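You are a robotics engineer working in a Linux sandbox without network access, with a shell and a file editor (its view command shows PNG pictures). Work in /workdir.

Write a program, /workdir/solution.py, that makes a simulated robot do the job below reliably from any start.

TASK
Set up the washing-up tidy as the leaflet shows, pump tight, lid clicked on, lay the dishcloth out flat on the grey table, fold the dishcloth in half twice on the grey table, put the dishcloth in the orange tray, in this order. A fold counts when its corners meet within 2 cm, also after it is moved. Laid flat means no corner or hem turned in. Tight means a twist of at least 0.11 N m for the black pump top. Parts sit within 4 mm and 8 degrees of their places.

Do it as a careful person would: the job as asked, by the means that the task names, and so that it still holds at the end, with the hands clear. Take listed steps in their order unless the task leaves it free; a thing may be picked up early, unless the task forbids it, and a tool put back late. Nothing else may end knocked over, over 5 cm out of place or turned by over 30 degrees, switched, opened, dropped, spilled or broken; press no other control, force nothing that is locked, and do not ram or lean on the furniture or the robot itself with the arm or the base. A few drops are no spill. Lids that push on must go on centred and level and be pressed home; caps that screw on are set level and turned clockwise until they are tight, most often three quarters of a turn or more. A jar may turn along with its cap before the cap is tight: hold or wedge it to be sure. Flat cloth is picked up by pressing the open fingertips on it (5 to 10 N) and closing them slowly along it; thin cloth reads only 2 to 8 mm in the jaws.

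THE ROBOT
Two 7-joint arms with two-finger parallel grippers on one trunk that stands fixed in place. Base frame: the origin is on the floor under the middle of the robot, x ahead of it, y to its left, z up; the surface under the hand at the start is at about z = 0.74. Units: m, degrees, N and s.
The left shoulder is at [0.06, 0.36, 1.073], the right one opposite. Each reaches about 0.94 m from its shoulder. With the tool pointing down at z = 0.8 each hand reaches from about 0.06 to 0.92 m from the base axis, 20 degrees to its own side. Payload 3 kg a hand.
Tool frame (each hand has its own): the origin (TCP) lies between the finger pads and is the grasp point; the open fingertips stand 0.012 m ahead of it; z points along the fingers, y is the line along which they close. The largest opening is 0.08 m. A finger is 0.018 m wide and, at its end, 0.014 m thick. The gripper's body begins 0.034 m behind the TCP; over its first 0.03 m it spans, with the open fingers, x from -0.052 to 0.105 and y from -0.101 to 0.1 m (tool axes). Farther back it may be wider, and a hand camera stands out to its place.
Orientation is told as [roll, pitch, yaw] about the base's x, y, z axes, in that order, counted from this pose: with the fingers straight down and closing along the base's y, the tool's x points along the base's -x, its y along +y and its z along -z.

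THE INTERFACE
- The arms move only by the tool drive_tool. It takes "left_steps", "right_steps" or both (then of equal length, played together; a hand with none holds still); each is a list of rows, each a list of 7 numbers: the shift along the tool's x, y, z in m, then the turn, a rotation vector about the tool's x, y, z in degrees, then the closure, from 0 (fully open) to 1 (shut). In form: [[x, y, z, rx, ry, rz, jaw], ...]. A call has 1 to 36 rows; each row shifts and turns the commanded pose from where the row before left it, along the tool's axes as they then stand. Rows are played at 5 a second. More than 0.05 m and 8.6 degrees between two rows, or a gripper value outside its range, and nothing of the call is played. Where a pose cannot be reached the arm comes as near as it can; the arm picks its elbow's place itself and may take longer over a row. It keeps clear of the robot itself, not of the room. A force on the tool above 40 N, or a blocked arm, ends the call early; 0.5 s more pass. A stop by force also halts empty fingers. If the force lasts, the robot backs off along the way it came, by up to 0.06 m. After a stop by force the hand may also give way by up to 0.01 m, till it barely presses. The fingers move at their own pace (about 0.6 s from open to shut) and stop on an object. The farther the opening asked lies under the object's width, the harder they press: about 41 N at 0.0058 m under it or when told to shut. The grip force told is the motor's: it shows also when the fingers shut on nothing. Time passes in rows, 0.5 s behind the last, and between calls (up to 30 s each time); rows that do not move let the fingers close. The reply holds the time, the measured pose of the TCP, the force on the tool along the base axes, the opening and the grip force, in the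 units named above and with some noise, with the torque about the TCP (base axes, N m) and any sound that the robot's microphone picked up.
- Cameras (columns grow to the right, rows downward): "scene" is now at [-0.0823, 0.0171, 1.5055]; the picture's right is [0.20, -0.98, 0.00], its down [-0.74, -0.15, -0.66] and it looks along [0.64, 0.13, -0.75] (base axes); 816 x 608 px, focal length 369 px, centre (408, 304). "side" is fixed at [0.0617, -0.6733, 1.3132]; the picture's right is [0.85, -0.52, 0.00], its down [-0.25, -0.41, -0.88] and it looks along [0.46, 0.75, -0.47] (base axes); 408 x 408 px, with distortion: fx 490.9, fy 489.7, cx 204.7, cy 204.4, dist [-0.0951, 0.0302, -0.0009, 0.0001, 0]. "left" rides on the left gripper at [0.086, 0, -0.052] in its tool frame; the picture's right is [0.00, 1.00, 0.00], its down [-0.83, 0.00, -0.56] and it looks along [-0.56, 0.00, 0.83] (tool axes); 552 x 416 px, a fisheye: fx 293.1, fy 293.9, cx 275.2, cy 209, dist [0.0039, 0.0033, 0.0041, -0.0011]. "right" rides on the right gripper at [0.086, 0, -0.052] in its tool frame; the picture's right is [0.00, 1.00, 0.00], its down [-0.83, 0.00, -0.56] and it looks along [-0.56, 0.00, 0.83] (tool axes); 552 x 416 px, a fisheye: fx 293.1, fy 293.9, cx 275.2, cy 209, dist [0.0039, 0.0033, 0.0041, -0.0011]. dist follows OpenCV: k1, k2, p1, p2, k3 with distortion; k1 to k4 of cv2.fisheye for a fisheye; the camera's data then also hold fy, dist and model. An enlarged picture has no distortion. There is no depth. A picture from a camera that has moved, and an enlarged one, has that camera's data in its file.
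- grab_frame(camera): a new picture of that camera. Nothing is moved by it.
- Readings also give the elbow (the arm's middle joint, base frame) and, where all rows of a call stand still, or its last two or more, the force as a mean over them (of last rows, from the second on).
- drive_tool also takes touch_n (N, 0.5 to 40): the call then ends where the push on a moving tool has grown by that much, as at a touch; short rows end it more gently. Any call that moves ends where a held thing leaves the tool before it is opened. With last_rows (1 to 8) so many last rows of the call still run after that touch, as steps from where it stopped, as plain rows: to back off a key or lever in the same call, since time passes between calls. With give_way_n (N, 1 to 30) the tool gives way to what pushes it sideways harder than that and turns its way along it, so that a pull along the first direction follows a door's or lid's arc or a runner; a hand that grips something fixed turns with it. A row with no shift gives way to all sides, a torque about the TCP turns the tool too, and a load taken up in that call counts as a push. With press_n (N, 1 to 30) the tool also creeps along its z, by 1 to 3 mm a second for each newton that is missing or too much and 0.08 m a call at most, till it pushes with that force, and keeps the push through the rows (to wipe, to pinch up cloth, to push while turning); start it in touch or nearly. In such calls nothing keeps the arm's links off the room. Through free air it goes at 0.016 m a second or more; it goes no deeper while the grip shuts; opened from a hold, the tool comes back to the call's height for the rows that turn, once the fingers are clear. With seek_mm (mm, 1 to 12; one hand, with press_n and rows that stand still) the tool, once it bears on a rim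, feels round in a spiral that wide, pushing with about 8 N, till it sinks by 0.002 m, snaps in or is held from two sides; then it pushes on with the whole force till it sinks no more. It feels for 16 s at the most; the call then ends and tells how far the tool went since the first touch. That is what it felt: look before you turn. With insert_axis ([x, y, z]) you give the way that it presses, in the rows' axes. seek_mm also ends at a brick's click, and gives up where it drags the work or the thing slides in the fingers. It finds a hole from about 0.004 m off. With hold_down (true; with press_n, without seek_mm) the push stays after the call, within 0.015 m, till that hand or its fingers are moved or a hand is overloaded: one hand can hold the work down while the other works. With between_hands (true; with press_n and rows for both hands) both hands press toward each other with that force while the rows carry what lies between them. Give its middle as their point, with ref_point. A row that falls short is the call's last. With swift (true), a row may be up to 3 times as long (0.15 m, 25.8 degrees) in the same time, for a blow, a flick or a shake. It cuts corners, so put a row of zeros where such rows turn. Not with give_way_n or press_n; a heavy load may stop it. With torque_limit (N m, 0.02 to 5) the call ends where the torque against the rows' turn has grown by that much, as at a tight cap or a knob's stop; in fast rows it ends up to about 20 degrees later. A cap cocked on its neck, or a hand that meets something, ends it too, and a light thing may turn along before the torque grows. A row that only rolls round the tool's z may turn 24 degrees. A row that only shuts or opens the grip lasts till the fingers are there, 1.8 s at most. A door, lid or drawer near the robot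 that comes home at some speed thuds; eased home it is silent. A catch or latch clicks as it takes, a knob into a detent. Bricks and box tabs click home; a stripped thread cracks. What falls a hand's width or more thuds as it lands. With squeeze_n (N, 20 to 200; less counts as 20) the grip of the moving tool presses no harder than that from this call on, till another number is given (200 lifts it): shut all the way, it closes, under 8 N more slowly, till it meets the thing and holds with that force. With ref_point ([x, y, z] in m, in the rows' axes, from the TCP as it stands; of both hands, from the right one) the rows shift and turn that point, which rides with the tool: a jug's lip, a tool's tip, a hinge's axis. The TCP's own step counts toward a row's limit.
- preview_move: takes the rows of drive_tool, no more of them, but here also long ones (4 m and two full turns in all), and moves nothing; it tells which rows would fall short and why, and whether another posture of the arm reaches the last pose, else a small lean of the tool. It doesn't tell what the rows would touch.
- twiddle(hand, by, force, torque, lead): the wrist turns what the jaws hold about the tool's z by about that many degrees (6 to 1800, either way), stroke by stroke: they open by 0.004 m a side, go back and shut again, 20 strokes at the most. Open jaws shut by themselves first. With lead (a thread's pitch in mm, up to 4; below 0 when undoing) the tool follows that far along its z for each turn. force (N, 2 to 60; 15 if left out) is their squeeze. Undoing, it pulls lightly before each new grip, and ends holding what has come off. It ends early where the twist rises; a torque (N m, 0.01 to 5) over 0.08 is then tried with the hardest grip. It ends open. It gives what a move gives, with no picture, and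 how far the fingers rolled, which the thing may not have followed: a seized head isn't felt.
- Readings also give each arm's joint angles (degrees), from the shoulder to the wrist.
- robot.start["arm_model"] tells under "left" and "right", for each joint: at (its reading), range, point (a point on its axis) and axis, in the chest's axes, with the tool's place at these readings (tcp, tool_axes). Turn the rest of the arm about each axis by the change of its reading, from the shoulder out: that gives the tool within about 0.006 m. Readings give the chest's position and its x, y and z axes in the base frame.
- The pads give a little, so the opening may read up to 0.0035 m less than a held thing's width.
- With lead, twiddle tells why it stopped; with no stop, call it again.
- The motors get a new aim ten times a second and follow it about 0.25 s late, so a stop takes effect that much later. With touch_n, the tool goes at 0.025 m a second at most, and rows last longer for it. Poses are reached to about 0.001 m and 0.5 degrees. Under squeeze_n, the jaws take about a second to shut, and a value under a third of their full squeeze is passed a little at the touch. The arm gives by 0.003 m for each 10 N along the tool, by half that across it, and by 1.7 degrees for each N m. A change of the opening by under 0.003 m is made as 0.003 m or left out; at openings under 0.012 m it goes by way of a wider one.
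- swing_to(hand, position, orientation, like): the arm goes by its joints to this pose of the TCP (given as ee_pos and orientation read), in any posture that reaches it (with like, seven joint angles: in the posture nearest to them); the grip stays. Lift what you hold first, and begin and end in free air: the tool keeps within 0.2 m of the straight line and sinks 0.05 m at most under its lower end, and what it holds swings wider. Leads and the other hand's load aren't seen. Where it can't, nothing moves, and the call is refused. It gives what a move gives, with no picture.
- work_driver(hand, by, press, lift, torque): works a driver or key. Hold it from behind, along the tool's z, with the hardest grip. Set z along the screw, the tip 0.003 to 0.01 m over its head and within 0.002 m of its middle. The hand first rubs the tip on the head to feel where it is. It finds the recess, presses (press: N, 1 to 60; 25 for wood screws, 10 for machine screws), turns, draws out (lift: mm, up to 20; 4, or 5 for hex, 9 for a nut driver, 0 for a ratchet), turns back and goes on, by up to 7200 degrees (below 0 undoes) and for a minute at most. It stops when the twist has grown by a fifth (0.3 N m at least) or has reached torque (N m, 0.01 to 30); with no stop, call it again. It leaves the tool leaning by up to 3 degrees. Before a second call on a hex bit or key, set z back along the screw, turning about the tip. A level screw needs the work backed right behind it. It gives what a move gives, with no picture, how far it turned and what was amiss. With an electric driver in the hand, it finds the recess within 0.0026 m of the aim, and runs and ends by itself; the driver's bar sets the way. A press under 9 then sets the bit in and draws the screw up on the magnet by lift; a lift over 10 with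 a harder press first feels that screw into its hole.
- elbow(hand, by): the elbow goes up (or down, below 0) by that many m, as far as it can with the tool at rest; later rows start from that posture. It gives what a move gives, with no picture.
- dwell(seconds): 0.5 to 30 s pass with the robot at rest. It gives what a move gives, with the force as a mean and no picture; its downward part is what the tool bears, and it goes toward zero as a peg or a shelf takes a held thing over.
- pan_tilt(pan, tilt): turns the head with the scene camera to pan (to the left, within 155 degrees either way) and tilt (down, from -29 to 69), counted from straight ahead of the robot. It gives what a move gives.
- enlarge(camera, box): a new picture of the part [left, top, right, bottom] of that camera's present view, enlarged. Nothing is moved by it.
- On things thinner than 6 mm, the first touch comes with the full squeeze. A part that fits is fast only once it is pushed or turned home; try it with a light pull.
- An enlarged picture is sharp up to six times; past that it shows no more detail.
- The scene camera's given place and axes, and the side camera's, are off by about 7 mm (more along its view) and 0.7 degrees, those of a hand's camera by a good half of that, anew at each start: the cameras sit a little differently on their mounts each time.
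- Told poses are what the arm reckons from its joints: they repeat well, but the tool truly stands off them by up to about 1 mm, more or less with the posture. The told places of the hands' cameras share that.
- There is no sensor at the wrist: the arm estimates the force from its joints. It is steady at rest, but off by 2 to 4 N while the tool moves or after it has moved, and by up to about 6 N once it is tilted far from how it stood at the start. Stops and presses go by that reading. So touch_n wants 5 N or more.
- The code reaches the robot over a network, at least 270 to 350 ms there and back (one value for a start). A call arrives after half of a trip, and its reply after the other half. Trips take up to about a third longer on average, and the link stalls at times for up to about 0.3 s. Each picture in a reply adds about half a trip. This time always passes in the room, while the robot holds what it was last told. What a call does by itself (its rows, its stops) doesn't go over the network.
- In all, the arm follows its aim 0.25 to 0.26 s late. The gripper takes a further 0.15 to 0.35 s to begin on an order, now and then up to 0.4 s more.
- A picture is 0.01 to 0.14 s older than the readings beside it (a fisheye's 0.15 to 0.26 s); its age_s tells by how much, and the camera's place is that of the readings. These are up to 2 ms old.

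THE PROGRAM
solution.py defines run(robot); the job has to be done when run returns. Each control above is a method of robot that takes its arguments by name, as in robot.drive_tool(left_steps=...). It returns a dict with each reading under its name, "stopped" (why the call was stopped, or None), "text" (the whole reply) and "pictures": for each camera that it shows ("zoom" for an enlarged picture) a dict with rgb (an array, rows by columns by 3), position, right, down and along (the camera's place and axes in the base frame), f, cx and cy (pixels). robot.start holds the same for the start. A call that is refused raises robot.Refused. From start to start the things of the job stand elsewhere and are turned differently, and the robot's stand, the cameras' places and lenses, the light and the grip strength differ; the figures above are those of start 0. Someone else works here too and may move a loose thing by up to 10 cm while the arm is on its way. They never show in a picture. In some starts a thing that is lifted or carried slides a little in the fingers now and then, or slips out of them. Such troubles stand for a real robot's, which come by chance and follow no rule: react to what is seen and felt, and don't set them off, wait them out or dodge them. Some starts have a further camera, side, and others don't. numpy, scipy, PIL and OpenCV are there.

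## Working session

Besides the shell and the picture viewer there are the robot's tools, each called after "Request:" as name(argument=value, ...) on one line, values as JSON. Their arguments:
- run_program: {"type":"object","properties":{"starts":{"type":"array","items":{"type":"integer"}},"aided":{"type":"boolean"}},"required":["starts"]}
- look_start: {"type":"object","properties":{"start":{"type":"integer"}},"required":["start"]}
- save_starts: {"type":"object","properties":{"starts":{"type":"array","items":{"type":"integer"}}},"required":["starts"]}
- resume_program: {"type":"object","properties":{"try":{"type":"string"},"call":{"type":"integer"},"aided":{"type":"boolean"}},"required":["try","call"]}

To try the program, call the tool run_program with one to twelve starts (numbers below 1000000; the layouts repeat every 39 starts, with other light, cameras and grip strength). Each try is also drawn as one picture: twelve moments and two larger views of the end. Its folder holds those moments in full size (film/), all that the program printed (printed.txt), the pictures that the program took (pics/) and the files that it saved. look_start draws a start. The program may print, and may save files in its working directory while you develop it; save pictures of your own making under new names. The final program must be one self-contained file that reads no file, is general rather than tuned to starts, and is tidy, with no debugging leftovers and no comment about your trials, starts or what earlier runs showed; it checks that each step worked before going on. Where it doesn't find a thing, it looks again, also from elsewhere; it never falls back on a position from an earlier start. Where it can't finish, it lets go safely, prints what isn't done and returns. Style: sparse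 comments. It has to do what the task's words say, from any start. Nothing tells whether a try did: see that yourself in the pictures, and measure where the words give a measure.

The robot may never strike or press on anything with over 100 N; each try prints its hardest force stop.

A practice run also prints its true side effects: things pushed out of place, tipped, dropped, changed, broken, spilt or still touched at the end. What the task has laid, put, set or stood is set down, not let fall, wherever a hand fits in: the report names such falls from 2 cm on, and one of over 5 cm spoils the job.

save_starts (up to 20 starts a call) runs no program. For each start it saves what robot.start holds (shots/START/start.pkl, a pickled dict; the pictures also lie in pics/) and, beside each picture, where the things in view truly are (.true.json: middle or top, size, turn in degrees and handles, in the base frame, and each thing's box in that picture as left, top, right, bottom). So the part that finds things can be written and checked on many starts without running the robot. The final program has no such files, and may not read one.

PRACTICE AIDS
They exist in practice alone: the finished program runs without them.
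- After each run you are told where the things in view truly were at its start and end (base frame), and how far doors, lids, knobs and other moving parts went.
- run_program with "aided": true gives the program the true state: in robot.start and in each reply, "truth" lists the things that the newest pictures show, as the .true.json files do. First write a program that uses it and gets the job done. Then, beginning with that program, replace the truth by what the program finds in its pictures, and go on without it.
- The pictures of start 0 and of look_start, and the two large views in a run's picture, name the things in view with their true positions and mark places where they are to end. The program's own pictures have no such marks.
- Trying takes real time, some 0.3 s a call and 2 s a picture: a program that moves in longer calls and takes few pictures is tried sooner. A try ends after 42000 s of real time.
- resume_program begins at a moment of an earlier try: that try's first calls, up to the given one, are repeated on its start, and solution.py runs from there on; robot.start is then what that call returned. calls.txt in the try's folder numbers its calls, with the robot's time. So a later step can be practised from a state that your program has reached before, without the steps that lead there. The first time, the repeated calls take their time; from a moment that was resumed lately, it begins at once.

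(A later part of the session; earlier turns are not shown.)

```bash
cd /workdir; cat src/b_room.py src/c_view.py dev/cl0.py
```

```text
# ---------------------------------------------------------------- the things

# Round parts as stacked cylinders (radius, from, to) on their own z axis; the pump's spout lies along its x.
ROUND = {
    'bottle': [(0.025, 0, 0.076), (0.02, 0.076, 0.082), (0.013, 0.082, 0.098)],
    'dish': [(0.028, 0, 0.028)],
    'brush': [(0.0235, 0, 0.03), (0.016, 0.03, 0.064)],
    'tin': [(0.022, 0, 0.075)],
    'lid': [(0.0225, 0, 0.017)],
    'pump': [(0.003, 0, 0.05), (0.017, 0.05, 0.0675), (0.01, 0.0675, 0.09)]}
BOXES = {'base': (0.216, 0.08, 0.022), 'block': (0.048, 0.048, 0.056), 'tray': (0.19, 0.24, 0.022)}
WELLS = {'bottle': (-0.07, 0.026), 'dish': (0.0, 0.029), 'tin': (0.07, 0.023)}
WELL_FLOOR = 0.006
COLLAR = 0.059


def upright(pos, yaw=0.0):
    return Pose(np.array(pos, float), spin(yaw * UP))


def on(pose, local):
    return pose.pos + np.asarray(local, float) @ pose.axes.T


def solids_of(name, pose):
    if name in BOXES:
        return [box(on(pose, UP * BOXES[name][2] / 2), BOXES[name], pose.axes)]
    if name == 'leaflet':
        return [box(on(pose, (0.096, 0, 0.1325)), (0.012, 0.43, 0.335), pose.axes @ spin([0, 36, 0]))]
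    solids = [cylinder(pose.pos, pose.axes[:, 2], *part) for part in ROUND[name]]
    if name == 'pump':
        solids.append(box(on(pose, (0.02, 0, 0.0833)), (0.028, 0.007, 0.007), pose.axes))
    return solids


def spheres_of(name, pose):
    rims = [(r * np.cos(a), r * np.sin(a), z) for r, *ends in ROUND[name] for z in ends for a in np.arange(8) * np.pi / 4]
    return balls(on(pose, rims), 0.002)


class Room:
    """What is known of where things are."""

    def __init__(self):
        self.things = {}
        self.wall = None
        self.front = None
        self.cloth = np.zeros((0, 4))

    def solids(self, *without):
        solids = [half_space(TABLE * UP, UP), half_space(vec(0, self.wall, 0), vec(0, -1, 0)),
                  half_space(vec(self.front + 0.705, 0, 0), vec(-1, 0, 0)),
                  box(vec(self.front + 0.4, self.wall - 1.4, 0.5), (0.9, 1.0, 0.86)),
                  cylinder(vec(-0.1, 0, 0), UP, 0.13, 0, 1.7)]
        if len(self.cloth) and 'cloth' not in without:
            solids.append(cluster(self.cloth))
        return solids + [s for name, pose in self.things.items() if name not in without for s in solids_of(name, pose)]

    def seat(self, name):
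        if name in WELLS:
            return on(self.things['base'], (WELLS[name][0], 0, WELL_FLOOR))
        holder, height = {'pump': ('bottle', 0.036), 'brush': ('dish', 0.004), 'lid': ('tin', 0.069)}[name]
        return self.things[holder].pos + height * UP
# ---------------------------------------------------------------- pictures

LENS_AT = vec(0.086, 0, -0.052)
CLEAR_SIGHT = unit(vec(-0.375, 0, 0.927))  # middle of what a hand camera sees past the fingers


class View:
    """A picture and its camera; `mount` corrects the camera's place and turn in the frame `holder`."""

    def __init__(self, picture, holder=np.eye(3), mount=np.zeros(6)):
        self.rgb = np.asarray(picture['rgb'], np.float32)
        self.told = Pose(vec(picture['position']), Rotation.from_matrix(np.c_[picture['right'], picture['down'], picture['along']]).as_matrix())
        self.focal = vec(picture['f'], picture.get('fy', picture['f']))
        self.centre = vec(picture['cx'], picture['cy'])
        self.fisheye = np.r_[1, picture['dist']][::-1] if picture.get('model') == 'fisheye' else None
        self.holder = holder
        self.correct(mount)

    def correct(self, mount):
        self.pos = self.told.pos + self.holder @ mount[:3]
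        self.axes = spin(self.holder @ mount[3:]) @ self.told.axes

    def project(self, points):
        d = (points - self.pos) @ self.axes
        if self.fisheye is None:
            return self.centre + self.focal * d[..., :2] / np.maximum(d[..., 2:], 1e-6)
        off = np.maximum(norm(d[..., :2]), 1e-9)
        angle = np.arctan2(off, d[..., 2])
        return self.centre + self.focal * d[..., :2] * (angle * np.polyval(self.fisheye, angle ** 2) / off)[..., None]

    def rays(self, pixels):
        flat = (pixels - self.centre) / self.focal
        depth = np.ones(flat.shape[:-1])
        if self.fisheye is not None:
            angle = off = np.maximum(norm(flat), 1e-9)
            for _ in range(4):
                angle = off / np.polyval(self.fisheye, angle ** 2)
            depth = off / np.tan(angle)
        return unit(np.concatenate([flat, depth[..., None]], -1)) @ self.axes.T

    def on_plane(self, pixels, z):
        rays = self.rays(pixels)
        return self.pos + rays * ((z - self.pos[2]) / rays[..., 2])[..., None]

    def sample(self, points, image=None):
        pixels = self.project(points).astype(np.float32)
        return cv2.remap(self.rgb if image is None else image, pixels[..., 0], pixels[..., 1], cv2.INTER_LINEAR)


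def ground_grid(centre, half, step, yaw=0.0):
    """Points of a level square, rows running against its x and columns against its y."""
    line = -np.arange(-half, half + step / 2, step)
    return centre + line[:, None, None] * heading(yaw) + line[None, :, None] * heading(yaw + 90)


def viewpoints(target, distance, leans=(0, 10, 20), yaws=np.arange(-180, 180, 15.0)):
    options = []
    for lean in leans:
        for yaw in yaws:
            axes = tool_axes(yaw, 22 - lean)
            options.append((target - axes @ (distance * CLEAR_SIGHT + LENS_AT), axes, abs(lean - leans[0]) / 10, None))
    return options
CLOTH = (0.33, 0.28)
Tip = namedtuple('Tip', 'pos inward fill')
Pinch = namedtuple('Pinch', 'pos inward opening slack', defaults=[0])


def disc(radius):
    return cv2.getStructuringElement(cv2.MORPH_ELLIPSE, (2 * radius + 1,) * 2)


class Outline:
    STEP = 0.001

    def __init__(self, view, centre, half=0.3):
        self.grid = ground_grid(at_height(centre, TABLE + 0.003), half, self.STEP)
        self.image = view.sample(self.grid)
        red, green, blue = np.log(cv2.GaussianBlur(self.image, (0, 0), 1.0) + 6).transpose(2, 0, 1)
        tint, warmth = green - (red + blue) / 2, green - red
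        grey = (np.abs(tint - 0.015) < 0.05) & (np.abs(warmth) < 0.25) & (green > 3.5)
        tint, warmth = tint - np.median(tint[grey]), warmth - np.median(warmth[grey])
        cells = cv2.morphologyEx(((tint > 0.17) & (warmth > 0.15)).astype(np.uint8), cv2.MORPH_OPEN, disc(1))
        mask = cv2.dilate(cells, disc(10)) & (tint > 0.055) & (warmth > 0.03)
        mask = cv2.morphologyEx(cv2.morphologyEx(mask, cv2.MORPH_CLOSE, disc(4)), cv2.MORPH_OPEN, disc(2))
        contours = cv2.findContours(mask, cv2.RETR_EXTERNAL, cv2.CHAIN_APPROX_NONE)[0]
        contour = max(contours, key=cv2.contourArea)
        self.mask = cv2.drawContours(np.zeros_like(mask), [contour], 0, 1, -1)
        self.index = contour[:, 0, 1], contour[:, 0, 0]
        self.edge = self.grid[self.index]
        self.area = self.mask.sum() * self.STEP ** 2
        self.centre = self.grid[self.mask > 0].mean(0)

    def tips(self):
        kernel = disc(26).astype(np.float32)
        fill = cv2.filter2D(self.mask.astype(np.float32), -1, kernel / kernel.sum())[self.index]
        tips = []
        for i in np.flatnonzero((fill <= ndimage.minimum_filter1d(fill, 51, mode='wrap')) & (fill < 0.42)):
            near = (self.mask > 0) & (norm(self.grid - self.edge[i]) < 0.04)
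            if all(norm(self.edge[i] - tip.pos) > 0.02 for tip in tips):
                tips.append(Tip(self.edge[i], unit(self.grid[near].mean(0) - self.edge[i]), fill[i]))
        return tips


def cloth_truth(say=None):
    c = _LOG['truth']['dishcloth']
    if say is not None: log('CLOTH', say, c['own_corners'], c['lies_open'], c['top_z'], {k: v for k, v in c.items() if k not in ('own_corners', 'lies_open', 'top_z', 'name', 'centre', 'corners', 'box')} or '')
    return np.array(c['own_corners']), c['lies_open']


class Laundry:
    def __init__(self, body, room):
        self.body, self.room = body, room
        self.hands = body.left, body.right
        self.n = 0
        self.lane = room.wall - 0.459 - 0.16
        self.centre = vec(max(room.front, 0.3) + 0.2, self.lane, TABLE)

    def solids(self):
        return self.room.solids('cloth')

    def park(self, hand):
        pos = vec(0.4, self.lane + 0.36 * hand.side, 1.08)
        if norm(hand.pos - pos) > 0.03:
            options = [(pos, tool_axes(yaw), abs(yaw) / 50, None) for yaw in (0, -20, 20)]
            hand.swing(hand.stations(options, self.solids(), hand.gap, 0.0), self.solids())

    def look(self, hand, tag=''):
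        r = self.body.call('grab_frame', camera=hand.name)
        return View(r['pictures'][hand.name], hand.axes)

    def survey(self, tag, centre=None):
        hand = self.body.right
        centre = self.centre if centre is None else centre
        self.park(hand.other)
        hand.swing(hand.stations(viewpoints(centre, 0.45), self.solids(), hand.gap, 0.0), self.solids())
        r = self.body.call('enlarge', camera=hand.name, box=[110, 0, 440, 295])
        outline = Outline(View(r['pictures']['zoom']), centre)
        C, op = cloth_truth(tag)
        im = outline.image[..., ::-1].astype(np.uint8).copy(); self.n += 1
        px = lambda p: (int((outline.grid[0, 0, 1] - p[1]) * 1000), int((outline.grid[0, 0, 0] - p[0]) * 1000))
        for i, c in enumerate(C): cv2.circle(im, px(c), 3, (0, 0, 255), -1); cv2.putText(im, str(i), px(c), 0, 0.5, (0, 255, 255))
        for t in outline.tips(): cv2.line(im, px(t.pos), px(t.pos - 0.015 * t.inward), (255, 0, 0), 2)
        cv2.putText(im, '%s %.2f' % (tag, op), (5, 40), 0, 0.7, (0, 255, 255), 2)
        cv2.imwrite('top%02d.png' % self.n, im)
        return outline

    def tray_grips(self, pose):
        ahead = max((s * pose.axes[:, 1] for s in (1, -1)), key=lambda a: a[0])
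        return at_height(pose.pos - 0.1185 * ahead, TABLE + 0.02), bearing(ahead)

    def slide_tray(self, goal):
        hand, room = self.body.right, self.room
        rim, yaw = self.tray_grips(room.things['tray'])
        end, end_yaw = self.tray_grips(goal)
        hand.set_gap(0.03)
        options = [(rim, tool_axes(yaw + turn), cost, None) for turn, cost in ((-90, 0), (90, 1))]
        station = hand.swing(hand.stations(options, room.solids('cloth', 'tray'), 0.03, 0.07), room.solids('cloth'))
        self.look(hand)
        hand.move(station.pos, touch_n=8)
        hand.set_gap(0)
        hand.move(end, spin((end_yaw - yaw) * UP) @ station.axes, step=0.02, turn=3)
        self.look(hand); show('tray')
        hand.set_gap(0.03)
        hand.move(hand.pos + 0.1 * UP)
        room.things['tray'] = goal

    def pinch_options(self, pinch):
        options = []
        for flip in (-90, 90):
            for skew in np.arange(-pinch.slack, pinch.slack + 1, 15):
                for pitch in (0, -15, 15, -30, 30) if pinch.slack else (0, -10, 10, -20, 20, -30, 30, -40, 40):
                    axes = tool_axes(bearing(pinch.inward) + flip + skew, pitch)
                    options.append((at_height(pinch.pos, TABLE + 0.021), axes, abs(skew) / 15 + abs(pitch) / 15, (skew, pitch)))
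        return options

    def plan_pinches(self, pinches, courses):
        """Postures from which the hands can pinch and then follow their courses of (position, turn)."""
        solids, plans = self.solids(), []
        for hand, pinch in pinches.items():
            stations = hand.stations(self.pinch_options(pinch), solids, pinch.opening, 0.07, alone=True)[:100]
            if not stations:
                return 99, None
            pos = np.array([stations[0].above, at_height(pinch.pos, TABLE + 0.01)] + [p for p, _ in courses[hand]])
            turns = spin(np.array([0, 0] + [t for _, t in courses[hand]])[:, None] * UP)
            axes = turns[:, None] @ np.array([s.axes for s in stations])
            q, fine = hand.chain.follow(np.array([s.q for s in stations]), np.broadcast_to(pos[:, None], axes.shape[:-1]), axes)
            hulls = hand.hull(q)
            room = clearance(solids[1:], hulls).min(0)
            cost = (np.array([s.cost for s in stations]) + crowding(room / 2) + np.maximum(20 - hand.chain.leeway(q).min(0), 0) / 10
                    + np.maximum(50 - q[..., 3].min(0), 0) / 6 + 20 * (1 - fine.mean(0)) + 20 * ~fine.all(0) + 20 * (room < 0.003))
            keep = np.argsort(cost)[:24]
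            plans.append(([stations[i] for i in keep], cost[keep], hulls[::2, keep]))
        if len(plans) == 1:
            log('   plan cost %.1f' % plans[0][1][0])
            return plans[0][1][0], {hand: plans[0][0][0] for hand in pinches}
        (firsts, first_cost, first_hulls), (seconds, second_cost, second_hulls) = plans
        apart = np.array([separation(first_hulls[:, i, None], second_hulls).min(0) for i in range(len(firsts))])
        cost = first_cost[:, None] + second_cost + crowding(apart / 2) + 40 * (apart < 0.005)
        i, j = np.unravel_index(cost.argmin(), cost.shape)
        log('   plan cost %.1f apart %.3f' % (cost[i, j], apart[i, j]), first_cost[i].round(1), second_cost[j].round(1))
        return cost[i, j], dict(zip(pinches, (firsts[i], seconds[j])))

    def pinch(self, pinches, stations, force=7):
        """The hands hover, go down and pinch; returns those that hold cloth."""
        self.body.play({h: [(h.aim.pos, h.aim.axes, 1 - p.opening / OPEN)] for h, p in pinches.items()})
        for hand in sorted(pinches, key=lambda h: h.side):
            if hand.other not in pinches or hand.side < 0: self.park(hand.other)
            hand.swing([stations[hand]], self.solids())
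            p = pinches[hand]; log('   pinch', hand.name, p.pos, 'dir %.0f' % bearing(p.inward), stations[hand].tag, 'yaw %.0f' % (bearing(-stations[hand].axes[:, 0])), np.round(hand.q))
        self.duet({h: [(at_height(s.pos, TABLE + 0.04), s.axes)] for h, s in stations.items()}, step=0.02)
        for h in stations: self.look(h)
        self.body.play({h: h.path(at_height(s.pos, TABLE + 0.0135), count=4) for h, s in stations.items()})
        self.body.play({h: h.path(count=3) + [(h.aim.pos, h.aim.axes, 1.0)] for h in stations}, press_n=force)
        if any(h.gap > 0.012 for h in stations):
            self.body.play({h: h.path(count=2) for h in stations})
        self.taken = {h: s.axes for h, s in stations.items()}
        return [h for h in stations if h.gap > 0.0008]

    def follow(self, courses, **options):
        return self.duet({h: [(p, spin(t * UP) @ self.taken[h]) for p, t in course] for h, course in courses.items()}, **options)

    def duet(self, ways, step=0.03, turn=7.0, check=True, **options):
        paths = {hand: [] for hand in ways}
        for goals in zip(*ways.values()):
            starts = {hand: paths[hand][-1] if paths[hand] else hand.aim for hand in ways}
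            count = max(len(hand.path(*goal, step, turn, start=starts[hand])) for hand, goal in zip(ways, goals))
            for hand, goal in zip(ways, goals):
                paths[hand] += hand.path(*goal, step, turn, count, starts[hand])
        Q = {}
        if check:
            S = {}
            for hand, poses in paths.items():
                q, fine = hand.chain.follow(hand.q, np.array([p[0] for p in poses]), np.array([p[1] for p in poses]))
                S[hand] = hand.spheres(q); Q[hand] = q[-1]
                room = clearance(self.solids()[1:], S[hand]).min()
                if not fine.all() or room < 0.005: log('   WARN', hand.name, 'fine %.2f' % fine.mean(), 'room %.3f' % room, np.round(q[-1]))
            if len(S) == 2:
                gap = min(clearance([cluster(a)], b) for a, b in zip(*S.values()))
                if gap < 0.01: log('   WARN hands %.3f' % gap)
        reply = self.body.play(paths, **options)
        for h, q in Q.items():
            if np.abs(q - h.q).max() > 6 and not reply['stopped']: log('   DRIFT', h.name, np.round(q), np.round(h.q))
        return reply

    def release(self, hands, opening=0.06):
        self.body.play({h: [(h.aim.pos, h.aim.axes, 1 - opening / OPEN)] for h in hands})
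        if any(h.gap < opening - 0.01 for h in hands):
            self.body.play({h: h.path(count=2) for h in hands})
        self.duet({h: [(at_height(h.aim.pos, max(h.aim.pos[2] + 0.03, TABLE + 0.1)), None)] for h in hands}, check=False)

    def drag_one(self, hand):
        x, y = max(self.room.front, 0.3), self.lane
        hand.move(hand.pos + 0.1 * UP)
        self.duet({hand: [(vec(min(x + 0.36, 0.72), y - 0.1 * hand.side, 1.19), None), (vec(x + 0.3, y - 0.07 * hand.side, 1.1), None), (vec(x + 0.04, y + 0.13 * hand.side, 0.78), None)]})
        self.release([hand])

    def laying(self, span, away):
        depth = 0.22 if span > 0.335 else CLOTH[1] if span > 0.265 else CLOTH[0]
        near, far = max(self.room.front, 0.3), min(self.room.front + 0.44, 0.815)
        start, end = (near + 0.01, min(far - 0.04, near + depth + 0.07)) if away else (min(far - 0.02, near + depth + 0.16), near + 0.05)
        lane = self.lane + 0.03 * (span > 0.335)
        profile = [(0, depth + 0.04), (0.08, depth), (0.35, 0.72 * depth), (0.62, 0.42 * depth), (0.9, 0.06), (1, 0.026 + 0.02 * (span > 0.335))]
        return [vec(start + s * (end - start), lane, TABLE + h) for s, h in profile]

    def spread(self, tips, away):
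        left, right = self.hands
        tips = dict(zip(self.hands, sorted(tips, key=lambda t: -t.pos[1])))
        pinches = {h: Pinch(t.pos + 0.02 * t.inward, t.inward, 0.036, 45) for h, t in tips.items()}
        across = pinches[left].pos - pinches[right].pos
        middle = at_height(pinches[right].pos + across / 2, TABLE + 0.1)
        swing, span = 90 - bearing(across), norm(across)
        top = vec(np.clip(self.laying(0.29, away)[0][0], 0.42, 0.7), self.lane + 0.015, 1.1)
        turns, lifts, courses = {}, {}, {}
        for hand, tip in tips.items():
            off = wrap(bearing(tip.inward) - bearing(-hand.side * across))
            turns[hand] = swing + np.clip(off, -45, 45) - off
            lifts[hand] = [(middle + s * (top - middle) + hand.side * spin(s * swing * UP) @ across / 2, s * swing) for s in np.linspace(0, 1, 9)]
            out = vec(0, hand.side * max(span, 0.235) / 2, 0)
            courses[hand] = (lifts[hand] + [(top + out, t) for t in np.linspace(swing, turns[hand], 6)]
                             + [(p + out, turns[hand]) for p in self.laying(0.29, away)])
        cost, stations = self.plan_pinches(pinches, courses)
        if cost > 40:
            pinches = {left: pinches[left]}
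            cost, stations = self.plan_pinches(pinches, {left: lifts[left]})
        held = self.pinch(pinches, stations)
        if len(held) < 2:
            if len(held) < len(pinches): self.release([h for h in pinches if h not in held])
            if held:
                self.park(held[0].other); self.drag_one(held[0])
            return
        self.follow(lifts, step=0.045, turn=8.4)
        if min(left.gap, right.gap) > 0.0008:
            if span < 0.21:
                self.duet({h: [(top + vec(0, 0.11 * h.side, 0), None)] for h in tips}, step=0.004, touch_n=5)
            if norm(left.pos - right.pos) > 0.205:
                self.follow({h: [(h.aim.pos, turns[h])] for h in tips}, turn=8.4)
                self.duet({h: [(top + vec(0, 0.21 * h.side, 0), None)] for h in tips}, step=0.0035, touch_n=5, check=False)
        span = norm(left.pos - right.pos)
        log('   SPAN %.3f' % span); cloth_truth('hang')
        self.body.call('enlarge', camera='scene', box=[300, 170, 620, 410])
        self.duet({h: [(p + vec(0, (span / 2 - 0.002) * h.side, 0), None) for p in self.laying(span, away)] for h in tips}, step=0.03)
        self.release(self.hands)

    def fold(self, starts, ends, geometry, drop, arch, single=None):
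        phi, opening, cu, cv = geometry
        plans = []
        for hands in (self.hands, self.hands[::-1]):
            pinches, ways = {}, {}
            for hand, a, b, other in zip(hands, starts, ends, starts[::-1]):
                u, v = unit(at_height(b - a, 0)), unit(at_height(other - a, 0))
                if single is not None:
                    if pinches: continue
                    cv = single
                pinches[hand] = Pinch(a + cu * u + cv * v, np.cos(np.radians(phi)) * u + np.sin(np.radians(phi)) * v, opening)
                goal = b - (cu + opening / 2 * np.cos(np.radians(phi))) * u + (cv + 0.002) * v
                a, b = at_height(pinches[hand].pos, TABLE + 0.014), at_height(goal, TABLE + 0.014 + drop)
                ways[hand] = [(a + s * (b - a) + arch * norm(b - a) / 2 * (1 - abs(2 * s - 1) ** 1.5) * UP, 0) for s in np.linspace(0, 1, 13)[1:]]
            plans.append((*self.plan_pinches(pinches, ways), pinches, ways))
        cost, stations, pinches, ways = min(plans, key=lambda p: p[0])
        log('   FOLD cost %.1f' % cost)
        if cost > 20 and not single: return self.fold(starts, ends, geometry, drop, arch, 0.05)
        hands = list(pinches)
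        held = self.pinch(pinches, stations)
        log('   HELD', [h.gap for h in hands])
        if len(held) < len(hands):
            self.release(hands); return False
        self.follow({h: w[:10] for h, w in ways.items()}, step=0.02)
        for h in hands: self.look(h)
        cloth_truth('mid')
        self.follow({h: w[10:] for h, w in ways.items()}, step=0.02)
        self.body.call('enlarge', camera='scene', box=[340, 230, 580, 410])
        cloth_truth('end')
        self.release(hands)
        return True


def fake_rect(rect, C, A, B): return rect


def run(robot):
    body, room = Body(robot), Room()
    eyes = TrueEyes(body, room)
    k = STARTS.index(start_no())
    try:
        job = Laundry(body, room)
        job.park(body.left); job.park(body.right); eyes.look('scene')
        home = room.things['tray']
        job.slide_tray(upright((min(room.front + 0.45, 0.825) + 0.12, room.wall - 0.459 - 0.325, TABLE), 90))
        centre = room.cloth[:, :3].mean(0)
        for attempt in range(5):
            outline = job.survey('pass%d' % attempt, centre if attempt == 0 else None)
            C, op = cloth_truth()
            sides = norm(C - np.roll(C, 1, 0))
            if op > 0.93 and sides.min() > 0.26 and attempt > 1 or op > 0.97: break
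            tips = outline.tips()
            which = [int(norm((C - t.pos)[:, :2]).argmin()) if norm((C - t.pos)[:, :2]).min() < 0.022 else None for t in tips]
            best = None
            for i, a in enumerate(tips):
                for j, b in enumerate(tips[:i]):
                    d = norm(a.pos - b.pos)
                    score = (which[i] is not None) + (which[j] is not None) + 2 * d - a.fill - b.fill
                    if None not in (which[i], which[j]):
                        score += {0: -3, 1: 2, 2: 0, 3: 2}[abs(which[i] - which[j])] + 0.5 * ({which[i], which[j]} in ({0, 3}, {1, 2}))
                        score -= 30 * (C[which[i], 2] + C[which[j], 2] - 2 * TABLE)
                    if d > 0.16 and (not best or score > best[0]): best = score, i, j
            log('   tips', which, best)
            job.spread([tips[best[1]], tips[best[2]]], away=k % 2 == 0)
        else:
            job.survey('last')
        C, op = cloth_truth()
        if op < 0.85: return
        geometry = [(0, 0.03, 0.02, 0.02), (0, 0.026, 0.01, 0.018), (45, 0.034, 0.016, 0.016)][k // 2 % 3]
        drop, arch = (0.012, 0.6) if k < 6 else (0.022, 0.8)
        axis = 1 if k in (1, 2, 3, 6, 9, 11) else 0
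        def halves(P, axis):
            order = np.argsort(-P[:, axis])
            return [sorted(order[i:i + 2], key=lambda j: -P[j, 1 - axis]) for i in (0, 2)]
        A, B = halves(C, axis)
        if not job.fold(C[A], C[B], geometry, drop, arch):
            job.survey('missed'); C, op = cloth_truth()
            job.fold(C[A], C[B], (0, 0.044, 0.022, 0.022), drop, arch)
        outline = job.survey('fold1'); C, op = cloth_truth()
        log('RESULT fold1', axis, geometry, drop, arch, norm(C[A] - C[B]))
        rect = cv2.boxPoints(cv2.minAreaRect((outline.edge[:, :2] * 1000).astype(np.float32))) / 1000
        rect = np.c_[rect, np.full(4, TABLE)]
        rect = fake_rect(rect, C, A, B)
        A, B = (h[::-1] for h in halves(rect, 1 - axis))
        geometry = [(0, 0.03, 0.02, 0.018), (0, 0.03, 0.01, 0.018)][k % 2]
        single = 0.05 if k % 4 >= 2 else None
        if not job.fold(rect[A], rect[B], geometry, drop + 0.004, arch, single):
            job.survey('missed')
            job.fold(rect[A], rect[B], (0, 0.044, 0.022, 0.02), drop + 0.004, arch, single)
        outline = job.survey('fold2'); C, op = cloth_truth()
        log('RESULT fold2', geometry, single, norm(C[:, None] - C).max(1))
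        corner = C.mean(0); inward = unit(at_height(outline.centre - corner, 0))
        side = heading(bearing(inward) + 45)
        grip = [Pinch(corner + 0.022 * inward, inward, 0.05), Pinch(corner + 0.04 * inward, inward, 0.07), Pinch(outline.centre, side, 0.078), Pinch(corner + 0.035 * inward, heading(bearing(inward) + 90), 0.07)][k // 3]
        job.park(body.right)
        hand = body.left
        job.pinch({hand: grip}, job.plan_pinches({hand: grip}, {hand: [(grip.pos + 0.2 * UP, 0)]})[1])
        hand.move(hand.pos + 0.2 * UP); cloth_truth('lifted')
        body.call('enlarge', camera='scene', box=[340, 200, 580, 380])
        end = job.centre + vec(0, 0, 0.022)
        away = -inward if k // 3 != 2 else np.zeros(3)
        hand.move(end - 0.1 * away + 0.17 * UP); hand.move(end + 0.09 * away, step=0.02)
        job.release([hand])
        job.survey('moved'); C, op = cloth_truth()
        log('RESULT moved', k // 3, norm(C[:, None] - C).max(1))
    except Trouble as e:
        log('TROUBLE', e); print('TROUBLE', e)


STARTS = [11, 9, 0, 10, 12, 15, 16, 19, 14, 7, 4, 17]
```

```bash
cd /workdir; cat dev/aided.py dev/devhead.py dev/fake.py dev/t1.py dev/asm0.py dev/build.py dev/sheet.py; ls runs
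```

```text
NAMES = {'tidy base': 'base', 'brown soap bottle': 'bottle', 'black pump top': 'pump', 'pump block': 'block', 'brush dish': 'dish',
         'round pot brush': 'brush', 'steel tin': 'tin', 'wooden tin lid': 'lid', 'orange tray': 'tray', 'tidy leaflet': 'leaflet'}


def project(p, X):
    d = np.asarray(X, float) - p['position']; x = d @ p['right']; y = d @ p['down']; z = d @ p['along']
    if p.get('model') == 'fisheye':
        r = np.hypot(x, y) + 1e-12; t = np.arctan2(r, z); k = p['dist']; t2 = t * t
        s = t * (1 + t2 * (k[0] + t2 * (k[1] + t2 * (k[2] + t2 * k[3])))) / r
    else: s = 1 / np.maximum(z, 1e-6)
    return np.stack([p['cx'] + p['f'] * x * s, p['cy'] + p.get('fy', p['f']) * y * s], -1)


class TrueEyes:
    def __init__(self, body, room):
        self.body, self.room = body, room
        self.side = None
        self.take(body.robot.start, body.robot.start['pictures'].get('left') if body.robot.start.get('pictures') else None)

    def look(self, camera='left'):
        r = self.body.call('grab_frame', camera=camera)
        self.take(r, r['pictures'][camera] if camera == 'left' else None)
        return r['pictures'][camera]

    def take(self, reply, pic):
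        room = self.room
        for t in reply.get('truth', []):
            _LOG['truth'][t['name']] = t
            if t['name'] == 'grey table':
                room.wall, room.front = t['top'][1] + 0.459, t['top'][0] - 0.3525
                room.things.setdefault('leaflet', upright((t['top'][0] + 0.096, t['top'][1] + 0.17, TABLE)))
            if t['name'] == 'dishcloth':
                c = np.array(t['centre']); room.cloth = balls([vec(c[:2] + d, t['top_z'] - 0.06) for d in lattice([-0.03, 0.03], [-0.03, 0.03])], 0.06)
            n = NAMES.get(t['name'])
            if n is None: continue
            c = np.array(t['centre'])
            if n == 'leaflet':
                room.things[n] = upright(at_height(c, TABLE) - 0.0965 * heading(t['yaw'] + 90), t['yaw'] + 90)
            elif n == 'pump':
                if t['tilt'] < 20:
                    s = heading(t['yaw'] - 90)
                    room.things[n] = upright(c - 0.0085 * s - 0.045 * UP, t['yaw'] - 90)
                else:
                    el = np.radians(90 - t['tilt'])
                    a = heading(t['yaw'] - 90) * np.cos(el) + UP * np.sin(el)
                    best = []
                    for sg in (1, -1):
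                        s = sg * heading(t['yaw']) * np.cos(np.radians(24)) - UP * np.sin(np.radians(24))
                        s = unit(s - a * (s @ a))
                        P = Pose(c - 0.0085 * s - 0.045 * a, np.c_[s, np.cross(a, s), a])
                        v = 0
                        if pic is not None:
                            uv = project(pic, on(P, [(0.02, 0, 0.0833), (0.028, 0, 0.0833), (0, 0, 0.085), (0, 0, 0.06), (-0.012, 0, 0.06), (0.012, 0, 0.06)])).astype(int)
                            im = pic['rgb']; v = im[np.clip(uv[:, 1], 0, im.shape[0] - 1), np.clip(uv[:, 0], 0, im.shape[1] - 1)].mean()
                            v -= im[np.clip(project(pic, on(P, [(0, 0, 0.01), (0, 0, 0.025)])).astype(int)[:, 1], 0, im.shape[0] - 1), np.clip(project(pic, on(P, [(0, 0, 0.01), (0, 0, 0.025)])).astype(int)[:, 0], 0, im.shape[1] - 1)].mean() * 0.5
                        best.append((v, sg, P))
                    if pic is not None or n not in room.things:
                        room.things[n] = min(best, key=lambda b: b[0])[2]
            else:
                room.things[n] = upright(c - t['size'][2] / 2 * UP, t['yaw'])


def show(*names):
    for k, t in _LOG['truth'].items():
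        if NAMES.get(k) in names: log('   TRUE', NAMES[k], t['centre'], 'yaw', t['yaw'], 'tilt', t['tilt'], t['foot_top_z'], {a: b for a, b in t.items() if a not in ('name', 'centre', 'size', 'yaw', 'tilt', 'foot_top_z', 'box')} or '')
import os, sys, time, pickle
_LOG = {'f': None, 't0': time.time(), 'n': 0, 'truth': {}, 'rec': []}
def log(*a):
    if _LOG['f'] is None:
        _LOG['f'] = open('log.txt', 'w', buffering=1) if 'runs' in os.getcwd() else sys.stdout
        np.set_printoptions(precision=4, suppress=True, linewidth=220)
    print(*a, file=_LOG['f'])
def start_no():
    return int(os.getcwd().split('start')[-1].split('_')[0])
def trace(body, control, arguments, reply):
    _LOG['n'] += 1
    for t in reply.get('truth', []) or []:
        _LOG['truth'][t['name']] = t
    opts = {k: (np.round(v, 3).tolist() if isinstance(v, (list, float)) else v) for k, v in arguments.items() if not k.endswith('_steps') and k not in ('like', 'position', 'orientation', 'hand', 'insert_axis')}
    hands = [h for h in (body.left, body.right) if h.name + '_steps' in arguments or arguments.get('hand') == h.name]
    n = [len(v) for k, v in arguments.items() if k.endswith('_steps')][:1]
    known = ('stopped', 'text', 't', 'chest position', 'chest axes', 'head pan, tilt', 'pictures', 'truth', 'taken')
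    extra = {k: v for k, v in reply.items() if k not in known and not k.startswith(('left', 'right', 'stopped'))}
    s = ' '.join('%s%s o%s F%s T%s g%.4f' % (h.name[0].upper(), h.pos.tolist(), reply[h.name + '_orientation'], h.force.tolist(), np.round(h.torque, 2).tolist(), h.gap) for h in hands if h.name + '_ee_pos' in reply)
    extra.update({k[-10:]: v for k, v in reply.items() if k.endswith('mean force') and any(k.startswith(h.name) for h in hands) and 'press_n' in arguments})
    log('  #%d t%.1f %s%s %s %s %s %s' % (_LOG['n'], reply.get('t', -1), control[:5], n or '', opts or '', s.replace(', ', ','), 'STOP:' + reply['stopped'].split('; the comm')[0].replace('stopped in ', '').replace('the force on the tool changed by as much as was asked', 'touch') if reply.get('stopped') else '', extra or ''))
    _LOG['rec'].append((control, arguments, {k: v for k, v in reply.items() if k != 'pictures'}))
    if 'runs' in os.getcwd():
        with open('rec.pkl', 'ab') as f: pickle.dump(_LOG['rec'][-1], f)
def resumed(robot):
    """Fills in what a resumed start lacks; tells whether this is a resumed run."""
    if 'arm_model' in robot.start and robot.start.get('t', 0) == 0: return False
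    s = pickle.load(open('/workdir/shots/0/start.pkl', 'rb'))
    log('resumed with', [k for k in robot.start if not k.startswith(('left', 'right'))])
    robot.start.setdefault('arm_model', s['arm_model'])
    return True
"""Kinematic stand-in for the robot: only for catching coding errors and timing plans."""
import sys; sys.path.insert(0,'/workdir/dev')
import numpy as np, mod
from mod import *
from truth import truth, start
class Fake:
    class Refused(Exception): pass
    def __init__(s,n):
        s.start=dict(start(n)); s.T=truth(n); s.start['truth']=list(s.T.values()); s.b=Body(s); s.t=0; s.first=True
        s.q={h.name:h.q for h in (s.b.left,s.b.right)}; s.gap={'left':0.08,'right':0.08}
    def reply(s):
        r={'t':s.t,'stopped':None,'text':'','pictures':s.start['pictures']}
        for h in (s.b.left,s.b.right):
            p,a=h.chain.pose(s.q[h.name]); n=h.name
            r.update({n+'_ee_pos':p.round(4).tolist(),n+'_orientation':Rotation.from_matrix(a*[-1,1,-1]).as_euler('xyz',degrees=True).round(1).tolist(),n+'_ft_force':[0,0,0],n+'_ft_torque':[0,0,0],n+'_joint angles':s.q[n].round(1).tolist(),n+'_finger_gap':s.gap[n],n+'_grasp_force':0})
        return r
    def swing_to(s,hand,position,orientation,like): s.q[hand]=np.array(like); s.t+=2; return s.reply()
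    def drive_tool(s,left_steps=None,right_steps=None,**kw):
        for h,rows in ((s.b.left,left_steps),(s.b.right,right_steps)):
            if not rows: continue
            p,a=h.chain.pose(s.q[h.name])
            for r in rows:
                assert norm(np.array(r[:3]))<0.0501 and (norm(np.array(r[3:6]))<8.6 or abs(r[5])<24.01),r
                p=p+a@r[:3]; a=a@spin(r[3:6]); s.q[h.name]=h.chain.approach(s.q[h.name],p,a,3); s.gap[h.name]=0.08*(1-r[6])
        s.t+=0.8+0.2*len(left_steps or right_steps); return s.reply()
    def __getattr__(s,n): return lambda **kw: s.reply()
import sys; sys.path.insert(0,'/workdir/dev')
from fake import *
import time
for n in map(int,sys.argv[1:]):
    print('=====',n)
    mod.start_no=lambda:n
    f=Fake(n); f.start['pictures']['zoom']=f.start['pictures']['right']
    orig=f.drive_tool; st={'n':0}
    def dt(**kw):
        if kw.get('touch_n')==5 and len(kw['left_steps'])>14: kw={k:v[:10] for k,v in kw.items() if 'steps' in k}; stop='touch'
        else: stop=None
        r=orig(**kw); r['stopped']=stop
        for h in('left','right'):
            if r[h+'_finger_gap']<0.001: r[h+'_finger_gap']=0.002
        return r
    f.drive_tool=dt
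    def ct(say=None):
        c=f.T['dishcloth']
        if say and say.startswith('pass'): st['n']+=1
        if st['n']<2: return np.array(c['own_corners']),0.3
        t=f.T['grey table']['top']; x=max(t[0]-0.3525,0.3)+0.03; y=t[1]-0.16
        return np.array([[x,y+.165,.741],[x,y-.165,.741],[x+.28,y-.165,.741],[x+.28,y+.165,.741]]),0.99
    mod.cloth_truth=ct; mod.fake_rect=lambda r,C,A,B: np.vstack([C[B],(C[A]+C[B])/2])
    t=time.time(); mod.run(f); print('cpu %.1f'%(time.time()-t),'sim %.0f'%f.t)
# Grip heights over the part's foot, and how far the foot goes into its seat.
GRIPS = {'bottle': (0.069, 0.074), 'dish': (0.029,), 'brush': (0.052,), 'tin': (0.052, 0.062), 'lid': (0.0185,)}
WIDTH = {'bottle': 0.05, 'dish': 0.056, 'brush': 0.032, 'tin': 0.044, 'lid': 0.045, 'pump': 0.034}
SINK = {'bottle': 0.016, 'dish': 0.016, 'brush': 0.024, 'tin': 0.016, 'lid': 0.006}
YAWS = np.arange(-180, 180, 10.0)
RISE = 0.12


class Assembly:
    def __init__(self, body, room, eyes):
        self.body, self.room, self.eyes, self.hand = body, room, eyes, body.left

    def park(self, hand, pos):
        options = [(vec(pos), tool_axes(yaw), abs(yaw) / 50, None) for yaw in (0, -20, 20)]
        hand.swing(hand.stations(options, self.room.solids(), hand.gap, 0.0), self.room.solids())

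    def stations_at(self, name, foot, pitch, gap, heights, rise=RISE, holder=None):
        options = [(foot + h * UP, tool_axes(yaw, pitch), 30 * (h - heights[0]), (pitch, h)) for yaw in YAWS for h in heights]
        near = solids_of(name, upright(foot))
        return self.hand.stations(options, self.room.solids(name, holder), gap, rise, near=near, margin=0.0005 if holder else 0.003)

    def plan_carry(self, name):
        best = None
        for pitch in (0, 10, -10, 20, -20, 30, -30, 40, -40):
            if best and best[0] < abs(pitch) / 10:
                break
            for h in GRIPS[name]:
                h += 0.009 * abs(np.sin(np.radians(pitch))) * (name in ('dish', 'lid'))
                picks = self.stations_at(name, self.room.things[name].pos, pitch, min(WIDTH[name] + 0.02, OPEN), [h])
                puts = picks and self.put_stations(name, pitch, h)
                if puts:
                    cost = abs(pitch) / 10 + picks[0].cost + puts[0].cost + 30 * (h - GRIPS[name][0])
                    if not best or cost < best[0]:
                        best = cost, picks
        if not best:
            raise Trouble(f'the {name} cannot be reached')
        log('plan', name, round(best[0], 2), best[1][0].tag, 'room %.4f' % best[1][0].room, np.round(best[1][0].q))
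        return best[1]

    def put_stations(self, name, pitch, h):
        holder = {'brush': 'dish', 'lid': 'tin'}.get(name, 'base')
        return self.stations_at(name, self.room.seat(name), pitch, WIDTH[name] + 0.008, [h], holder=holder)

    def pick(self, name, stations):
        hand, room = self.hand, self.room
        hand.set_gap(min(WIDTH[name] + 0.02, OPEN))
        station = hand.swing(stations, room.solids())
        was = room.things[name]
        self.eyes.look()
        hand.move(station.pos + 0.06 * UP, touch_n=8)
        self.eyes.look()
        if norm(room.things[name].pos - was.pos) > 0.004:
            hand.move(station.above)
            return None
        if hand.move(station.pos, touch_n=8)['stopped']:
            raise Trouble('touched')
        hand.set_gap(0)
        show(name)
        hand.move(station.above, step=0.02)
        show(name)
        self.held = Pose((was.pos - station.pos) @ station.axes, station.axes.T @ was.axes)
        hand.load = spheres_of(name, self.held)
        room.things.pop(name)
        return station

    def put(self, name, station):
        hand, room = self.hand, self.room
        station = hand.swing(self.put_stations(name, *station.tag), room.solids(), level=12)
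        self.eyes.look(); show(name); room.things.pop(name, None)
        pos = room.seat(name) + station.tag[1] * UP
        hand.move(pos + (SINK[name] + 0.012) * UP, station.axes)
        hand.move(pos - 0.006 * UP, touch_n=6, step=0.004)
        log('   short by %.4f' % (hand.pos[2] - pos[2]))
        if hand.pos[2] - pos[2] > 0.003:
            hand.press(10, 10, seek_mm=4)
            log('   short by %.4f' % (hand.pos[2] - pos[2]))
        if name == 'lid':
            for f in (10, 20, 30):
                hand.press(f, 10); show(name, 'tin')
            hand.move(hand.pos + 0.01 * UP, step=0.002); show(name, 'tin')
            hand.move(pos - 0.006 * UP, touch_n=6, step=0.004)
        hand.set_gap(WIDTH[name] + 0.008)
        hand.load = np.zeros((0, 4))
        hand.move(hand.pos + RISE * UP)
        self.eyes.look(); show(name, 'base')

    def carry(self, name):
        station = None
        while not station:
            station = self.pick(name, self.plan_carry(name))
        self.put(name, station)

    def collar_grips(self, pose, pitch, yaws=YAWS):
        return [(on(pose, (0, 0, 0.062)), pose.axes @ tool_axes(yaw, pitch), 0, (pitch, yaw)) for yaw in yaws]

    def pump_puts(self, pitch, yaw):
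        options = [self.collar_grips(upright(self.room.seat('pump'), y), pitch, [yaw])[0] for y in YAWS]
        return self.hand.stations(options, self.room.solids('pump', 'bottle'), 0.06, 0.09, near=solids_of('bottle', self.room.things['bottle']))

    def plan_pump(self):
        pump, best = self.room.things['pump'], None
        lying = pump.axes[2, 2] < 0.7
        level = bearing(np.cross(UP, pump.axes[:, 2]) @ pump.axes) + 90
        for pitch in (45, 35, 55, -45, -35, -55, 25) if lying else (0, 15, -15, 30, -30):
            if best and best[0] < 5:
                break
            options = self.collar_grips(pump, pitch, (level, level + 180) if lying else [y for y in YAWS if abs(wrap(y, 180)) <= 5])
            picks = self.hand.stations(options, self.room.solids('pump'), 0.054, RISE, near=solids_of('pump', pump), margin=0.0015)
            puts = picks and self.pump_puts(*picks[0].tag)
            log('   pump pitch', pitch, picks and picks[0].cost, puts and puts[0].cost)
            if puts and (not best or picks[0].cost + puts[0].cost < best[0]):
                best = picks[0].cost + puts[0].cost, picks
        if not best:
            raise Trouble('the pump cannot be reached')
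        log('plan', 'pump', round(best[0], 2), best[1][0].tag, 'room %.4f' % best[1][0].room, np.round(best[1][0].q))
        return best[1]

    def fit_pump(self):
        hand, room = self.hand, self.room
        station = None
        while not station:
            station = self.pick('pump', self.plan_pump())
        station = hand.swing(self.pump_puts(*station.tag), room.solids())
        self.eyes.look(); show('pump', 'bottle'); room.things.pop('pump', None)
        hand.move(station.pos - 0.02 * UP, touch_n=5, step=0.004); show('pump', 'bottle')
        self.eyes.look()
        hand.press(8, 6); show('pump', 'bottle')
        if abs(station.tag[0]) > 20:
            hand.set_gap(0.06); show('pump', 'bottle')
            hand.load = np.zeros((0, 4))
            hand.move(hand.pos + 0.09 * UP)
            self.eyes.look(); show('pump', 'bottle')
            pump = room.things['pump']
            pump = upright(at_height(room.things['bottle'].pos, pump.pos[2]), bearing(pump.axes[:, 0]))
            options = self.collar_grips(pump, 0, [y for y in YAWS if abs(wrap(y, 180)) <= 5])
            station = hand.swing(hand.stations(options, room.solids('pump', 'bottle'), 0.06, 0.08), room.solids())
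            self.eyes.look()
            hand.move(station.pos, touch_n=6)
            hand.set_gap(0); show('pump', 'bottle')
        mode = start_no() // 39
        top = hand.pos + 0.003 * UP
        hand.move(top - 0.003 * UP); hand.set_gap(0.07)
        start = spin(45 * UP) @ hand.aim.axes
        for stroke in range(9 if mode in (0, 4) else 7):
            top = top - 0.0005 * UP * (stroke < 5)
            hand.move(top, start, turn=8); hand.set_gap(0)
            force = (10, 10, 10, 10, 10, 10, 16, 22, 28)[stroke] if mode in (0, 4) else 22
            hand.move(top - GIVE * force * UP)
            if mode in (0, 4):
                for k in range(1 if stroke < 4 else 4):
                    hand.move(axes=spin((-90 if stroke < 4 else -22.5) * UP) @ hand.aim.axes, turn=5)
            elif mode == 3 and stroke >= 4:
                log(self.body.call('twiddle', hand='left', by=40, torque=0.15, force=40, lead=2.5)['text'][-400:]); show('pump', 'bottle')
                hand.resync(True, False)
            else:
                hand.move(axes=spin(-90 * UP) @ hand.aim.axes, turn=5, torque_limit={1: 0.12, 2: 0.2, 3: 0.3}[mode])
            hand.move(top); hand.set_gap(0.07)
        hand.set_gap(OPEN)
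        hand.move(hand.pos + 0.09 * UP)
        self.eyes.look(); show('pump', 'bottle', 'base')


def run(robot):
    body, room = Body(robot), Room()
    eyes = TrueEyes(body, room)
    job = Assembly(body, room, eyes)
    try:
        job.park(body.right, (0.38, -0.4, 1.1))
        job.park(body.left, (0.42, 0.3, 1.1))
        eyes.look('scene'); eyes.look()
        if start_no() % 39 in (4, 14):
            job.carry('tin'); job.carry('lid')
        else:
            job.carry('bottle'); job.fit_pump()
    except Trouble as e:
        log('TROUBLE', e); print('TROUBLE', e)
"""build.py [final] parts...: concatenates src parts into solution.py (or dev/mod.py with 'mod')."""
import sys,re
args=sys.argv[1:]
final='final' in args; mod='mod' in args
parts=[a for a in args if a not in('final','mod')]
out=[]
for i,p in enumerate(parts):
    s=open('/workdir/'+p).read().strip('\n')
    if final:
        s=re.sub(r'(?ms)^ *#DEV\{.*?#DEV\}\n?','',s)
        s='\n'.join(l for l in s.split('\n') if '#DEV' not in l).replace(' as e:',':')
    out.append(s)
    if i==0 and not final: out.append(open('/workdir/dev/devhead.py').read())
open('/workdir/dev/mod.py' if mod else '/workdir/solution.py','w').write('\n\n\n'.join(out)+'\n')
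import sys, numpy as np, cv2
def sheet(paths, out, cols=3, scale=1.0, labels=None):
    ims=[]
    for i,p in enumerate(paths):
        im=cv2.imread(p) if isinstance(p,str) else p.copy()
        if scale!=1: im=cv2.resize(im,None,fx=scale,fy=scale,interpolation=cv2.INTER_AREA if scale<1 else cv2.INTER_CUBIC)
        lab=labels[i] if labels else (p.replace('/pics','')[-28:] if isinstance(p,str) else str(i))
        cv2.putText(im,str(lab),(4,14),0,0.45,(0,255,255),1)
        ims.append(im)
    h=max(i.shape[0] for i in ims); w=max(i.shape[1] for i in ims)
    rows=(len(ims)+cols-1)//cols
    S=np.zeros((rows*h,cols*w,3),np.uint8)
    for i,im in enumerate(ims):
        r,c=divmod(i,cols); S[r*h:r*h+im.shape[0],c*w:c*w+im.shape[1]]=im
    cv2.imwrite(out,S)
if __name__=='__main__':
    sheet(sys.argv[4:],sys.argv[1],int(sys.argv[2]),float(sys.argv[3]))
002_start3
003_start3
004_start0
005_start0
005_start1
005_start2
006_start0
006_start117
006_start156
006_start195
006_start234
006_start273
006_start312
006_start351
006_start39
006_start390
006_start429
006_start78
007_start11
007_start128
007_start50
007_start89
008_start15
008_start3
009_start0
009_start3
009_start45
009_start47
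010_start1
010_start14
010_start15
010_start4
010_start44
010_start54
010_start93
010_start94
011_start132
011_start15
011_start166
011_start54
011_start93
012_start93
013_start0
013_start10
013_start11
013_start12
013_start14
013_start15
013_start16
013_start17
013_start19
013_start4
013_start7
013_start9
```

View /workdir/start0/pics/000_scene.png

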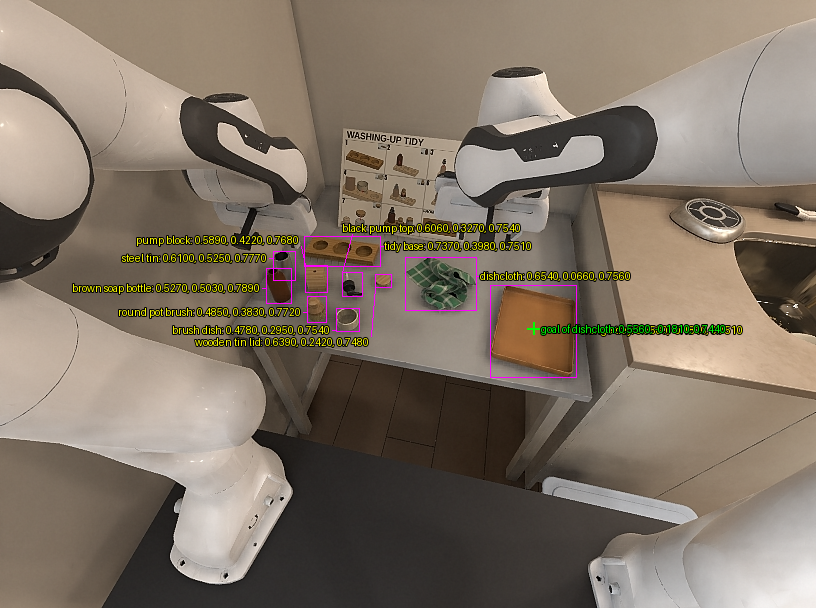

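```bash
cd /workdir; ls runs/013_start*/top*.png | wc -l; python3 dev/sheet.py dev/v/a.png 7 0.42 $(ls runs/013_start*/top*.png | head -35); grep -h "RESULT\|TROUBLE" runs/013_*/log.txt | head -30
```

```text
38
RESULT fold1 1 (0, 0.026, 0.01, 0.018) 0.012 0.6 [0.055 0.23 ]
TROUBLE there is no free way for the left arm
TROUBLE there is no free way for the left arm
TROUBLE there is no free way for the left arm
TROUBLE there is no free way for the left arm
TROUBLE there is no free way for the left arm
TROUBLE there is no free way for the left arm
TROUBLE there is no free way for the left arm
```

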